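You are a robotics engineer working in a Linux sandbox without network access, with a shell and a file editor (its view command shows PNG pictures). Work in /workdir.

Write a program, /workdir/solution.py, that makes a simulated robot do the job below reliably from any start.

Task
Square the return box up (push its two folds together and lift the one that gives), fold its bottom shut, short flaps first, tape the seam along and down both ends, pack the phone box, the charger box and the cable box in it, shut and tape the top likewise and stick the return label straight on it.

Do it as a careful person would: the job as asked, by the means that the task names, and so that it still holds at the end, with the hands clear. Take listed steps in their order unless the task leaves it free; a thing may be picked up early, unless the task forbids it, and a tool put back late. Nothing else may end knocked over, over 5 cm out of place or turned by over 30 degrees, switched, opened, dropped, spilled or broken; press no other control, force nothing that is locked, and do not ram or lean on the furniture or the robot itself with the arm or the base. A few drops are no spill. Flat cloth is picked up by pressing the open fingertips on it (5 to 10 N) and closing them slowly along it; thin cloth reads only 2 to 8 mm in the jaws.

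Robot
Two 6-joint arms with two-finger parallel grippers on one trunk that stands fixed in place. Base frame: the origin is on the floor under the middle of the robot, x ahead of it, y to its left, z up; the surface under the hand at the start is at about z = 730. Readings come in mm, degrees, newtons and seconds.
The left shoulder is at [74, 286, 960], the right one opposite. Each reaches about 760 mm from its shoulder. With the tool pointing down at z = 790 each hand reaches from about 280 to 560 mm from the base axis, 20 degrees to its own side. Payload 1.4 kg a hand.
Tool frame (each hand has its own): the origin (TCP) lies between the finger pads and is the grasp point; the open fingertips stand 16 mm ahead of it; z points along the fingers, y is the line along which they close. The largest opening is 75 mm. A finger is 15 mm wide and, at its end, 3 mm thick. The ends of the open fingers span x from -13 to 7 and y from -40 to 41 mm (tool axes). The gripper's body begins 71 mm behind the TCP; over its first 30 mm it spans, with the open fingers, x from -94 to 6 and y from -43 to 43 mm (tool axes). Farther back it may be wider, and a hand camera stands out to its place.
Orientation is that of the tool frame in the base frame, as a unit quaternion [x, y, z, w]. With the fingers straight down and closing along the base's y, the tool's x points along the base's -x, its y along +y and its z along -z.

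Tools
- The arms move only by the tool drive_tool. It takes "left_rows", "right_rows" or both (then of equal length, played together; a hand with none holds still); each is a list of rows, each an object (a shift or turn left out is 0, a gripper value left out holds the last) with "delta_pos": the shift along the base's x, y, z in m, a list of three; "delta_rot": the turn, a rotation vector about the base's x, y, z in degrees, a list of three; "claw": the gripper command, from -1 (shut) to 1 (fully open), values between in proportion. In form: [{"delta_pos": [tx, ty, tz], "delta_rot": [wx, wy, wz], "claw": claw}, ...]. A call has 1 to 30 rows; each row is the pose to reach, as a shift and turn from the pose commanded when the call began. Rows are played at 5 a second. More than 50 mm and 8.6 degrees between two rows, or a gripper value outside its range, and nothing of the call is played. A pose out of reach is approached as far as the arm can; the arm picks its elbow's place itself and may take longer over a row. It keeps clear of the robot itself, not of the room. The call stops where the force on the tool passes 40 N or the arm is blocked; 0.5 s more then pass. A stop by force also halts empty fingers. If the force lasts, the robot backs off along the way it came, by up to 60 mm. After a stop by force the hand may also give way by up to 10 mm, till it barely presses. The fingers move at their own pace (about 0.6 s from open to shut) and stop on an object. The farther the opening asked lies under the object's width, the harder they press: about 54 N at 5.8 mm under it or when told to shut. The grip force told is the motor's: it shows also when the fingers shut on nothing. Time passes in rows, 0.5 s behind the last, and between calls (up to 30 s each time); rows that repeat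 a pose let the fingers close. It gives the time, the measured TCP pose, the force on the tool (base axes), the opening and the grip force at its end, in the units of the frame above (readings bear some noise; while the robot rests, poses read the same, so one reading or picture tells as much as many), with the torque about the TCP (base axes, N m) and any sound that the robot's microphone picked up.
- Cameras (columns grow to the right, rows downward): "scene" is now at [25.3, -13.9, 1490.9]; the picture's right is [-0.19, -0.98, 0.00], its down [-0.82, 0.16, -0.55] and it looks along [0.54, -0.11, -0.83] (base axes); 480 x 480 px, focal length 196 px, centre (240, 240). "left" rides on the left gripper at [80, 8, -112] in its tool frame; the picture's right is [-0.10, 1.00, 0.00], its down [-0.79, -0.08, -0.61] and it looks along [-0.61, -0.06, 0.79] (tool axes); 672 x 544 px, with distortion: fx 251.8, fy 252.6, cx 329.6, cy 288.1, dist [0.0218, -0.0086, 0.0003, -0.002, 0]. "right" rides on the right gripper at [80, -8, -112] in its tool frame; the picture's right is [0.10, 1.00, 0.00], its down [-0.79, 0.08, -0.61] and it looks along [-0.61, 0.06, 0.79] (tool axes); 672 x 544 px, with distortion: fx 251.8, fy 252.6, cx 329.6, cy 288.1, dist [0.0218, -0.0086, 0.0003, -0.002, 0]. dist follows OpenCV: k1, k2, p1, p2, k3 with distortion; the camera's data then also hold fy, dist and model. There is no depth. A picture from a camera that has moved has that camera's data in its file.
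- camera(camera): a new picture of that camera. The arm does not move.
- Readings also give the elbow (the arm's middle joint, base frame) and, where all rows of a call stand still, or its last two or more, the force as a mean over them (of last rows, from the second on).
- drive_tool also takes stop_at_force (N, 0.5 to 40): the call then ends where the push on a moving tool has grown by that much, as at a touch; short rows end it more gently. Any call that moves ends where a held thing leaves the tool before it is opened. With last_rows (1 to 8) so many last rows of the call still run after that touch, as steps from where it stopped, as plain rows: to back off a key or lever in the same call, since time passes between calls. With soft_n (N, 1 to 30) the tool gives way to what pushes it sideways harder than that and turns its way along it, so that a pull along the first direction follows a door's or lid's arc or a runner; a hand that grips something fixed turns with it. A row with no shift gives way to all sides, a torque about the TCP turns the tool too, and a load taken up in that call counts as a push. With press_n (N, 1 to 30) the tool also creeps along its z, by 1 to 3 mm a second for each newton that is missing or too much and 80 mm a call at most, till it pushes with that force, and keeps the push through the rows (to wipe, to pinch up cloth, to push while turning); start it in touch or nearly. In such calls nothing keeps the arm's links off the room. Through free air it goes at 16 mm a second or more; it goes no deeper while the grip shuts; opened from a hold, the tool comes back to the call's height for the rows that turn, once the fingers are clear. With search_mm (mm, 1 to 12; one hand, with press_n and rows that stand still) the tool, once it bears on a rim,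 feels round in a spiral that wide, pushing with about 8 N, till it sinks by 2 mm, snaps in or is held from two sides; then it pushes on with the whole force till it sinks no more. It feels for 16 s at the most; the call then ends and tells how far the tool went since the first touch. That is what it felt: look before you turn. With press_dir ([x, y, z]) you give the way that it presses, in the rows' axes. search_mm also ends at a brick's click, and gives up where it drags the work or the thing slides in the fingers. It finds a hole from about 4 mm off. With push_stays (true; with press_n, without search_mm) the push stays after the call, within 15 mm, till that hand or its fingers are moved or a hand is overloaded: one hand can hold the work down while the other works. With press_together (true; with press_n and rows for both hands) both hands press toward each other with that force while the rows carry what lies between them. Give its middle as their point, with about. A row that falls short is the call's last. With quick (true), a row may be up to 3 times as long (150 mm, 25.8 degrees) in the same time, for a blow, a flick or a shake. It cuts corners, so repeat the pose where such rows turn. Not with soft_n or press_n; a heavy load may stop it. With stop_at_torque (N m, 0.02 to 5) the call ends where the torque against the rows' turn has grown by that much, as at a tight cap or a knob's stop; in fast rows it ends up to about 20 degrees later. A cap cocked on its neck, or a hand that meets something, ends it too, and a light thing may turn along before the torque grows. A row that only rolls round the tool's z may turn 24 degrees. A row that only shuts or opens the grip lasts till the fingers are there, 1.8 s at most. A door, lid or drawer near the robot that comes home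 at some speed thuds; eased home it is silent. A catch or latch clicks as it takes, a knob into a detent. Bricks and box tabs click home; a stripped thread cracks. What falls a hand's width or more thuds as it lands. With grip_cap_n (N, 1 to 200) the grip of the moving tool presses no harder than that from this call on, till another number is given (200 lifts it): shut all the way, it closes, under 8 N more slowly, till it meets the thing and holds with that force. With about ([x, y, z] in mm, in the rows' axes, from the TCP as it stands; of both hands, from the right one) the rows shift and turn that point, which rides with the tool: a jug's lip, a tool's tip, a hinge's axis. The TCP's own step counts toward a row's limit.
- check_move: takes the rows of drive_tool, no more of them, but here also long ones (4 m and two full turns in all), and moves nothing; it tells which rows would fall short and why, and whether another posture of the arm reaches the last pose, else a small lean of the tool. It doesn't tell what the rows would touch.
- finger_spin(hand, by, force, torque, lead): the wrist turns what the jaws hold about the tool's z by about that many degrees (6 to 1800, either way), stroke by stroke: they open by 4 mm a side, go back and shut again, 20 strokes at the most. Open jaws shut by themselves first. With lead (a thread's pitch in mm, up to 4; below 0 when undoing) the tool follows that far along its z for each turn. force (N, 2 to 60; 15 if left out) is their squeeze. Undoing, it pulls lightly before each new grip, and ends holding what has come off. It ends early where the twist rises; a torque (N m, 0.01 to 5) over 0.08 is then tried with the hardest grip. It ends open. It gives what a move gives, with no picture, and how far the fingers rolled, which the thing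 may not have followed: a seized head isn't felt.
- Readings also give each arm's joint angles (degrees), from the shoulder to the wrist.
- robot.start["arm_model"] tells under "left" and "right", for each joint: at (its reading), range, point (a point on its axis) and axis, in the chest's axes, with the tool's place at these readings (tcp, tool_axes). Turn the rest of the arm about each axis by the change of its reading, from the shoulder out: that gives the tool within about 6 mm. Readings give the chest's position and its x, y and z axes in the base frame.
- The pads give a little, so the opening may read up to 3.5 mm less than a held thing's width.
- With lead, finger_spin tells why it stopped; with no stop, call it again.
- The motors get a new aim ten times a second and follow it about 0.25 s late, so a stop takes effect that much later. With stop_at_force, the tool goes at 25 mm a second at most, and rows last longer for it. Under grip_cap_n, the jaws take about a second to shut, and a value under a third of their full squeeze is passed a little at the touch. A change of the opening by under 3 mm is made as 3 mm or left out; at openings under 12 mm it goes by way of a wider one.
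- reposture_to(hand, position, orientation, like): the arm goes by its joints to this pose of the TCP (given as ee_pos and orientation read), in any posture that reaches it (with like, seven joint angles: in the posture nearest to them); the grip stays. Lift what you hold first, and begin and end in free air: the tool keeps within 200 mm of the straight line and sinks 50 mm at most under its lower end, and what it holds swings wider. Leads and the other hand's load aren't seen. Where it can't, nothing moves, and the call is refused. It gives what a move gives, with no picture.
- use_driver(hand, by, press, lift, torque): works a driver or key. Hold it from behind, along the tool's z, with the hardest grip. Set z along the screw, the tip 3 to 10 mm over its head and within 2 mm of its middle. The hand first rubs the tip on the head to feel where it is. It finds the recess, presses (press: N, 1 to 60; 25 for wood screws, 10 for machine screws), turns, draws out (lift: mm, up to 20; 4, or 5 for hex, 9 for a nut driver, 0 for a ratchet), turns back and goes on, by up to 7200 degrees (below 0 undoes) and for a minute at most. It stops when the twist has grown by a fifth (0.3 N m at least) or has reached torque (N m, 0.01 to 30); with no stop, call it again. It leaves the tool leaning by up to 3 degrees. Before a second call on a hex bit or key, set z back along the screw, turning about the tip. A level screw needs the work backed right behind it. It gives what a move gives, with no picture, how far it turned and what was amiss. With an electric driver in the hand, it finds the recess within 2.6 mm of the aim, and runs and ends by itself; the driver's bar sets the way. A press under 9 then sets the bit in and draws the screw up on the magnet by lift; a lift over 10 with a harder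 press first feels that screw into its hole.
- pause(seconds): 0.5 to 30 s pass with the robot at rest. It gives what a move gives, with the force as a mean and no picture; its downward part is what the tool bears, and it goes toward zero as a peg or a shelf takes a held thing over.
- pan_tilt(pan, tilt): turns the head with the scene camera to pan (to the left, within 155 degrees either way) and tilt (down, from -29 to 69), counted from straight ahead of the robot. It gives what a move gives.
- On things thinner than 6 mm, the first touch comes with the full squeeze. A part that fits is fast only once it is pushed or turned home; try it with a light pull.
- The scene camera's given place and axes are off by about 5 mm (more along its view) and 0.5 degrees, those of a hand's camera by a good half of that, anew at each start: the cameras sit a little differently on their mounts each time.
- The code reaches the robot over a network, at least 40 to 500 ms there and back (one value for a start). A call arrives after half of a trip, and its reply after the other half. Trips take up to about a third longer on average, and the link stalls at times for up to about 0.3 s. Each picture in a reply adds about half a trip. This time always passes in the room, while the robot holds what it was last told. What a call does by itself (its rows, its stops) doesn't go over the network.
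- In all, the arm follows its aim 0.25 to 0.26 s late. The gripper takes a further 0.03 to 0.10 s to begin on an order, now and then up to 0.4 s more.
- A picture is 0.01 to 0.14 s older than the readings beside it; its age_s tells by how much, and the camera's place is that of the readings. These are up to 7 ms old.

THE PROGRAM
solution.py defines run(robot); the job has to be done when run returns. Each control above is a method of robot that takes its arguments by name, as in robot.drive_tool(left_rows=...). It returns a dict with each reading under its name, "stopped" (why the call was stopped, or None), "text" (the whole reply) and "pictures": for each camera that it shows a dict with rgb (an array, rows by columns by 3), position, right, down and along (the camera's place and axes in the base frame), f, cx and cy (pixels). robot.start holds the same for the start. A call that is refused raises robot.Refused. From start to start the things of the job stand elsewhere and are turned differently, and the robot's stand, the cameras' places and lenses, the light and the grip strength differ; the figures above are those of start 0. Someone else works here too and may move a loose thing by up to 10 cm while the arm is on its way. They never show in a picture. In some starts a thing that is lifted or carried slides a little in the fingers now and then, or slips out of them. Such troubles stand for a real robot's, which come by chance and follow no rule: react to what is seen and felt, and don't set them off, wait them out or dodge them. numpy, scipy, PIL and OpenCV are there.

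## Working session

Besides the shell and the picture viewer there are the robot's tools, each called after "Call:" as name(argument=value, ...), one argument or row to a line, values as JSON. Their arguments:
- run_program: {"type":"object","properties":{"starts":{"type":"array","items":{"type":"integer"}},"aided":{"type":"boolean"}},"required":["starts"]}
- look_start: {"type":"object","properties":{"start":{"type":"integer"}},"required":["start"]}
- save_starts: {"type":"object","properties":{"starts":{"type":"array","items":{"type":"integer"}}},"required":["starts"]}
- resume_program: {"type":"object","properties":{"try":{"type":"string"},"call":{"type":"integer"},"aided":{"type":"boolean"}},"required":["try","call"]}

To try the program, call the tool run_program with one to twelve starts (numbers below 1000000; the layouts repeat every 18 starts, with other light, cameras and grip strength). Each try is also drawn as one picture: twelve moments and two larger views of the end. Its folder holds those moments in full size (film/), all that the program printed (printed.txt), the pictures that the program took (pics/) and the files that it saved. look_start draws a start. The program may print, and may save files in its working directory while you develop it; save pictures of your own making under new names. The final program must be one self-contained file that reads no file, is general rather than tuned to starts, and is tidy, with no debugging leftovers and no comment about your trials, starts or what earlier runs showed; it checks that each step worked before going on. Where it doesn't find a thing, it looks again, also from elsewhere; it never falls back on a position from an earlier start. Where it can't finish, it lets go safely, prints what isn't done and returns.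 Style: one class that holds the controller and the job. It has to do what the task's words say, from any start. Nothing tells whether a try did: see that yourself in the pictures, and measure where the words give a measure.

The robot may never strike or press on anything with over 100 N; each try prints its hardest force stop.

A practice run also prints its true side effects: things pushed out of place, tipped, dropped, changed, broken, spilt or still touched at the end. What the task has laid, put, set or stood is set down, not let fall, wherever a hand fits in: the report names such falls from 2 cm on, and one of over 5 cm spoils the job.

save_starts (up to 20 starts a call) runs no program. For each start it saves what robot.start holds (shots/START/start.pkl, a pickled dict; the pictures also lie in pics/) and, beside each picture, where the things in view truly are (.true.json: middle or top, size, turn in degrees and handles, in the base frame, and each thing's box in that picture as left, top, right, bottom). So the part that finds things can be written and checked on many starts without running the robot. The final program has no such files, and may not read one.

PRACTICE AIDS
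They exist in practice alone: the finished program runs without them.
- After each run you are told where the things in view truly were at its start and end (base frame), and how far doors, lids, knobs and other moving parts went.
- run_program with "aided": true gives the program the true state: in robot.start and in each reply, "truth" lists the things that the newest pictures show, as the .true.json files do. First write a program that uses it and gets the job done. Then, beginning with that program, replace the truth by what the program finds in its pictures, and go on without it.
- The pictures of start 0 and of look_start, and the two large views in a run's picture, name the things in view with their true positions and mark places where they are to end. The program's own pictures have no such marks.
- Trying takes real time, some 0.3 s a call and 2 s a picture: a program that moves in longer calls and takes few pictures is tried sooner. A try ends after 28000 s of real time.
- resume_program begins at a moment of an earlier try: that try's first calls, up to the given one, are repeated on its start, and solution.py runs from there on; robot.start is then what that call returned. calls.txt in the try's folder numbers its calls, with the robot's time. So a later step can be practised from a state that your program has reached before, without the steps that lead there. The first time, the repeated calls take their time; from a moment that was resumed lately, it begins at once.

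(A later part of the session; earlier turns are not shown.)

```bash
cd /workdir/dev; ls; wc -l base.py ctl2.py lib.py geo.py; cat base.py ctl2.py
```

```text
base.py
camlib.py
ctl0.py
ctl1.py
ctl2.py
dry.py
e1.py
e10.py
e11.py
e12.py
e13.py
e14.py
e15.py
e16.py
e17.py
e18.py
e19.py
e2.py
e20.py
e21.py
e22.py
e23.py
e24.py
e25.py
e26.py
e27.py
e28.py
e29.py
e3.py
e30.py
e31.py
e32.py
e33.py
e34.py
e35.py
e36.py
e37.py
e38.py
e4.py
e5.py
e6.py
e7.py
e8.py
e9.py
edgefit.py
errmodel.py
ev.py
geo.py
kin.py
lay.py
lg.py
lib.py
lv.py
mk
pr.sh
t1.py
t2.py
t3.py
t4.py
t5.py
t6.py
t7.py
t8.py
v.py
  105 base.py
  227 ctl2.py
  548 lib.py
   32 geo.py
  912 total
import numpy as np
import cv2
from scipy.spatial.transform import Rotation as Rot

np.set_printoptions(precision=2, suppress=True, linewidth=170)
HANDS = ("left", "right")
X, Y, Z = np.eye(3)
LIM = np.array([[-148, 173], [-88, 118], [2, 175], [-88, 88], [2, 178], [-118, 118]], float)


def unit(v):
    v = np.asarray(v, float)
    return v / np.linalg.norm(v)


def rot(axis, deg):
    return Rot.from_rotvec(unit(axis) * np.radians(deg)).as_matrix()


def rotvec(R):
    return np.degrees(Rot.from_matrix(R).as_rotvec())


def frame(z, x):
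    z = unit(z)
    x = unit(np.asarray(x, float) - np.dot(x, z) * z)
    return np.column_stack([x, np.cross(z, x), z])


DOWN = frame(-Z, -X)


def ik(hand, p, R):
    """joint angles (6) as read, or None"""
    s = 1.0 if hand == "left" else -1.0
    w = np.asarray(p, float) - 166.3 * R[:, 2] - 44.0 * R[:, 0] - [60.0, 300.0 * s, 960.0]
    az = np.arctan2(w[1], w[0])
    e = np.array([np.cos(az), np.sin(az), 0.0])
    n = np.cross(Z, e)
    z = R[:, 2]
    side = np.arcsin(np.clip(z @ n, -1, 1))
    pitch = np.arctan2(z @ e, z[2])
    if pitch < -np.pi / 4:
        pitch += 2 * np.pi
    r = w @ e - 20.0 - 74.0 * np.sin(pitch)
    h = w[2] - 74.0 * np.cos(pitch)
    a, b = 264.0, np.hypot(245.0, 60.0)
    c = (r * r + h * h - a * a - b * b) / (2 * a * b)
    if abs(c) > 1:
        return None
    bend = np.arccos(c)
    q2 = np.arctan2(r, h) - np.arctan2(b * np.sin(bend), a + b * np.cos(bend))
    q3 = bend + np.arctan2(60.0, 245.0)
    a6 = np.cos(pitch) * e - np.sin(pitch) * Z
    roll = np.arctan2(np.cross(a6, R[:, 0]) @ z, a6 @ R[:, 0])
    return np.degrees([-s * az, q2, q3, pitch - q2 - q3, np.pi / 2 + s * side, -s * roll])


def margin(hand, p, R):
    q = ik(hand, p, R)
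    if q is None:
        return -99.0
    m = np.minimum(q - LIM[:, 0], LIM[:, 1] - q)
    m[2] = min(m[2], q[2] - 20)
    return m.min()


def fk_points(hand, q):
    s = 1.0 if hand == "left" else -1.0
    q = np.radians(q)
    az = -s * q[0]
    e = np.array([np.cos(az), np.sin(az), 0.0])
    n = np.cross(Z, e)
    d = lambda t: np.sin(t) * e + np.cos(t) * Z
    sh = np.array([60.0, 300.0 * s, 960.0]) + 20 * e
    el = sh + 264 * d(q[1])
    w5 = el + 245 * d(q[1] + q[2]) + 60 * d(q[1] + q[2] - np.pi / 2)
    pitch = q[1] + q[2] + q[3]
    w = w5 + 74 * d(pitch)
    side = s * (q[4] - np.pi / 2)
    z = np.cos(side) * d(pitch) + np.sin(side) * n
    x = rot(z, np.degrees(-s * q[5])) @ d(pitch + np.pi / 2)
    return sh, el, w5, w, w + 166.3 * z + 44 * x, frame(z, x)


def radial(hand, p, pitch, roll=0.0):
    e = np.array(p, float) - [60.0, 300.0 if hand == "left" else -300.0, p[2]]
    e = unit(e)
    return frame(np.sin(np.radians(pitch)) * e + np.cos(np.radians(pitch)) * Z, -e - Z * (pitch < 170)) @ rot(Z, roll)


def axes(h, q):
    s = 1.0 if h == "left" else -1.0
    sh, el, w5, w, tcp, R = fk_points(h, q)
    az = np.radians(-s * q[0])
    n = np.array([-np.sin(az), np.cos(az), 0.0])
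    return np.array([-s * Z, n, n, n, -s * unit(np.cross(n, w - w5)), -s * R[:, 2]]), np.array([[60, 300 * s, 960.0], sh, el, w5, w, w])


def torque(h, q, at, F, T=np.zeros(3)):
    a, o = axes(h, q)
    return (a * (np.cross(at - o, F) / 1000 + T)).sum(1)


STIFF = np.array([80, 80, 80, 10, 10, 10.0])

import pickle
OFFS = {7: {"left": [-0.86, 0.79, -2.13, 2.96, -1.07, -1.13], "right": [-0.38, -0.22, -0.5, 0.79, -0.41, -0.2]},
        6: {"left": [0.98, 1.17, -1.16, 1.09, 2.32, 0.89], "right": [-0.71, 1.89, -2.24, 3.15, 0.55, 0.77]}}
TIP = np.array([-3.0, 0, 16])


def fk(h, q):
    return fk_points(h, q)[4:]


def blend(a, b, t):
    return a[0] + (b[0] - a[0]) * t, Rot.from_rotvec(np.radians(rotvec(b[1] @ a[1].T)) * t).as_matrix() @ a[1]


def at(p, R, point=TIP):
    return np.asarray(p, float) - R @ point, R


def dirn(az, el=0.0):
    az, el = np.radians([az, el])
    return np.array([np.cos(az) * np.cos(el), np.sin(az) * np.cos(el), np.sin(el)])


class Ctl:
    def __init__(self, robot, start=7, resume=None):
        self.robot = robot
        self.now = robot.start
        self.off = {h: np.array(OFFS[start][h]) for h in HANDS}
        self.T = {}
        self.log = []
        self.mem = {}
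        self.calls = 0
        self.bias = {h: np.zeros(6) for h in HANDS}
        self.loads = {h: [] for h in HANDS}
        self.had = {h: [] for h in HANDS}
        self.marks = {}
        if resume:
            self.__dict__.update(pickle.load(open("/workdir/runs/%s/marks.pkl" % resume[0], "rb"))[resume[1]])
            if type(robot).__name__ == "Fake":
                robot.fake(self)
        else:
            self.cmd = {h: (self.read(h)[0], DOWN) for h in HANDS}
            self.aim = {h: self.pose(h) for h in HANDS}
            self.note(robot.start)

    def mark(self, name):
        import copy
        self.marks[name] = copy.deepcopy({k: getattr(self, k) for k in ("now", "T", "mem", "calls", "bias", "loads", "had", "cmd", "aim")})
        print("MARK", name, "call", self.calls)

    def dump(self):
        pickle.dump(self.log, open("log.pkl", "wb"))
        pickle.dump(self.marks, open("marks.pkl", "wb"))

    def defl(self, h, q, p, R, loads):
        return np.degrees(sum((torque(h, q, p + R @ a, np.asarray(F, float)) for a, F in loads), np.zeros(6)) / STIFF)

    def settle(self, h, n=2, gain=1.0):
        for _ in range(n):
            self.bias[h] = self.bias[h] + gain * (ik(h, *self.aim[h]) - ik(h, *self.pose(h)))
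            self.play({h: [self.aim[h] + (None,)] * 2})

    def note(self, r):
        for t in r.get("truth", []):
            self.T[t["name"].replace("return box ", "")] = t

    def read(self, h):
        return np.array(self.now[h + "_ee_pos"], float), Rot.from_quat(self.now[h + "_orientation"]).as_matrix()

    def pose(self, h):
        return fk(h, ik(h, *self.read(h)) + self.off[h])

    def force(self, h):
        return np.array(self.now[h + "_contact_force"], float)

    def felt(self, h, point=TIP):
        """force on the point, from the joints' give"""
        q = ik(h, *self.read(h)); p, R = self.read(h)
        dq = np.radians(q - ik(h, *self.cmd[h]))
        J = np.array([torque(h, q, p + R @ point, e) for e in np.eye(3)]).T
        w = 1 / np.array([.5, .7, .7, .07, .07, .07])
        return np.linalg.lstsq(J * w[:, None], dq * STIFF * w, rcond=None)[0]

    def play(self, paths, **kw):
        n = max(len(v) for v in paths.values())
        paths = {h: v + [v[-1]] * (n - len(v)) for h, v in paths.items()}
        conv = {}
        for h, v in paths.items():
            conv[h] = []
            for k, row in enumerate(v):
                p, R, c = row[:3]
                q = ik(h, p, R)
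                if q is None or margin(h, p, R) < -1:
                    raise RuntimeError("out of reach %s %s %s" % (h, p, q))
                t = min(1.0, (k + 1) / min(n, 4))
                d = self.defl(h, q, p, R, row[3]) if len(row) > 3 else t * self.defl(h, q, p, R, self.loads[h]) + (1 - t) * self.defl(h, q, p, R, self.had[h])
                conv[h].append(fk(h, q - self.off[h] + self.bias[h] - d) + (c,))
            if len(v[-1]) > 3:
                self.loads[h] = v[-1][3]
            self.had[h] = list(self.loads[h])
        fine = {h: [] for h in conv}
        for k in range(n):
            prev = {h: v[k - 1] if k else self.cmd[h] for h, v in conv.items()}
            m = int(max(max(np.linalg.norm(v[k][0] - prev[h][0]) / 48, np.linalg.norm(rotvec(v[k][1] @ prev[h][1].T)) / 8.3) for h, v in conv.items())) + 1
            for h, v in conv.items():
                fine[h] += [blend(prev[h], v[k], (j + 1) / m) + (v[k][2],) for j in range(m)]
        for i in range(0, len(fine[h]), 30):
            args = {}
            for h, v in fine.items():
                p0, R0 = self.cmd[h]
                rows = []
                for p, R, c in v[i:i + 30]:
                    row = {"delta_pos": ((p - p0) / 1000).tolist(), "delta_rot": rotvec(R @ R0.T).tolist()}
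                    if c is not None:
                        row["claw"] = float(c)
                    rows.append(row)
                args[h + "_rows"] = rows
            self.now = self.robot.drive_tool(**args, **kw)
            self.calls += 1
            for h, v in fine.items():
                self.cmd[h] = v[i:i + 30][-1][:2]
            self.log.append(({h: ik(h, *self.cmd[h]) for h in HANDS}, {k: v for k, v in self.now.items() if k not in ("pictures", "truth")}))
            extra = [l for l in self.now["text"].split("\n") if l.split(":")[0] not in self.now]
            if extra:
                print("TEXT", extra)
            for k in self.now:
                if "sound" in k or "heard" in k or "out of reach" in k:
                    print(k, self.now[k])
            if self.now["stopped"]:
                raise RuntimeError("STOPPED " + self.now["stopped"])
                for h in paths:
                    self.cmd[h] = self.read(h)
                    self.aim[h] = self.pose(h)
                return False
        for h in paths:
            self.aim[h] = paths[h][-1][:2]
            if np.linalg.norm(self.read(h)[0] - self.cmd[h][0]) > 22 and np.linalg.norm(self.force(h)) < 4 and not self.loads[h]:
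                raise RuntimeError("fell short %s at %s wanted %s" % (h, self.read(h)[0], self.cmd[h][0]))
        return True

    def line(self, start, p, R=None, claw=None, step=40.0, turn=7.0, n=1, about=np.zeros(3)):
        p0, R0 = start[:2]
        p = np.asarray(p, float)
        R = R0 if R is None else R
        w = rotvec(R @ R0.T)
        n = max(n, int(np.ceil(max(np.linalg.norm(p - p0) / step, np.linalg.norm(w) / turn))))
        a0, a1 = p0 + R0 @ about, p + R @ about
        out = []
        for k in range(1, n + 1):
            Rk = Rot.from_rotvec(np.radians(w) * k / n).as_matrix() @ R0
            out.append((a0 + (a1 - a0) * k / n - Rk @ about, Rk, claw))
        return out

    def arc(self, h, start, p, R, claw=None, step=42.0):
        q0, q1 = ik(h, *start[:2]), ik(h, p, R)
        if q1 is None:
            raise RuntimeError("out of reach %s %s" % (h, p))
        n = 1
        while True:
            P = [fk(h, q0 + (q1 - q0) * k / n) for k in range(n + 1)]
            if all(np.linalg.norm(a[0] - b[0]) < step and np.linalg.norm(rotvec(a[1] @ b[1].T)) < 7.5 for a, b in zip(P, P[1:])):
                return [x + (claw,) for x in P[1:]]
            n += 1

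    def go(self, h, p, R=None, claw=None, step=40.0, turn=7.0, n=1, about=np.zeros(3), **kw):
        return self.play({h: self.line(self.aim[h], p, R, claw, step, turn, n, about)}, **kw)

    def by(self, h, d, **kw):
        return self.go(h, self.aim[h][0] + d, **kw)

    def both(self, L, R, claw=None, step=40.0, turn=7.0, n=1, about=np.zeros(3), **kw):
        n = max(len(self.line(self.aim[h], *t, step=step, turn=turn, n=n)) for h, t in zip(HANDS, (L, R)))
        return self.play({h: self.line(self.aim[h], *t, claw, step, turn, n, about) for h, t in zip(HANDS, (L, R))}, **kw)

    def swing(self, h, p, R, claw=None, step=42.0):
        return self.play({h: self.arc(h, self.aim[h], np.asarray(p, float), R, claw, step)})

    def grip(self, h, claw, n=4, **kw):
        return self.play({h: [self.aim[h] + (claw,)] * n}, **kw)

    def show(self, tag, hands=HANDS, point=TIP):
        for h in hands:
            p, R = self.pose(h)
            a = self.aim[h]
            print(tag, h[0], (p + R @ point).round(0), "err", (p + R @ point - a[0] - a[1] @ point).round(0), "F", self.felt(h, point).round(1), "w", self.now[h + "_gripper_width"])

    def look_pose(self, h, cam, target, up=Z, off=20):
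        R = frame(np.array(target, float) - cam, -np.asarray(up, float)) @ rot(Y, off)
        return np.array(cam, float) - R @ [80, 8 if h == "left" else -8, -112], R

    def snap(self, name):
        r = self.robot.camera(camera=name)
        self.calls += 1
        self.note(r)
        return r

    def state(self, tag="", cam="scene"):
        old, self.T = self.T, {}
        self.snap(cam)
        g = lambda n: "%s" % int(self.T[n]["now"]) if n in self.T else "?"
        b = self.T.get("inside", {})
        f = self.T.get("return box", {})
        print(tag, "#%d" % self.calls, "in", b.get("top"), b.get("yaw"), "front", f.get("centre"), f.get("yaw"), f.get("tilt"), "walls", g("left wall"), g("back wall"), g("right wall"),
              "bot lrfb", *[g(s + " bottom flap") for s in ("left", "right", "front", "back")], "top", *[g(s + " top flap") for s in ("left", "right", "front", "back")])
        self.T = {**old, **self.T}

    def park(self, h):
        s = 1 if h == "left" else -1
        p = np.array([300, 380 * s, 1000.0])
        self.swing(h, p, radial(h, p, 170))

    def best(self, h, p, z, xs):
        """the roll with the most room"""
        return max((frame(z, x) for x in xs), key=lambda R: margin(h, *at(p, R)))


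def run(robot):
    c = Ctl(robot, START, RESUME)
    try:
        go(c, robot)
    except RuntimeError as e:
        if type(robot).__name__ == "Fake": raise
        import traceback
        print("ERR", e, [f.lineno for f in traceback.extract_tb(e.__traceback__)])
    finally:
        c.dump()
```

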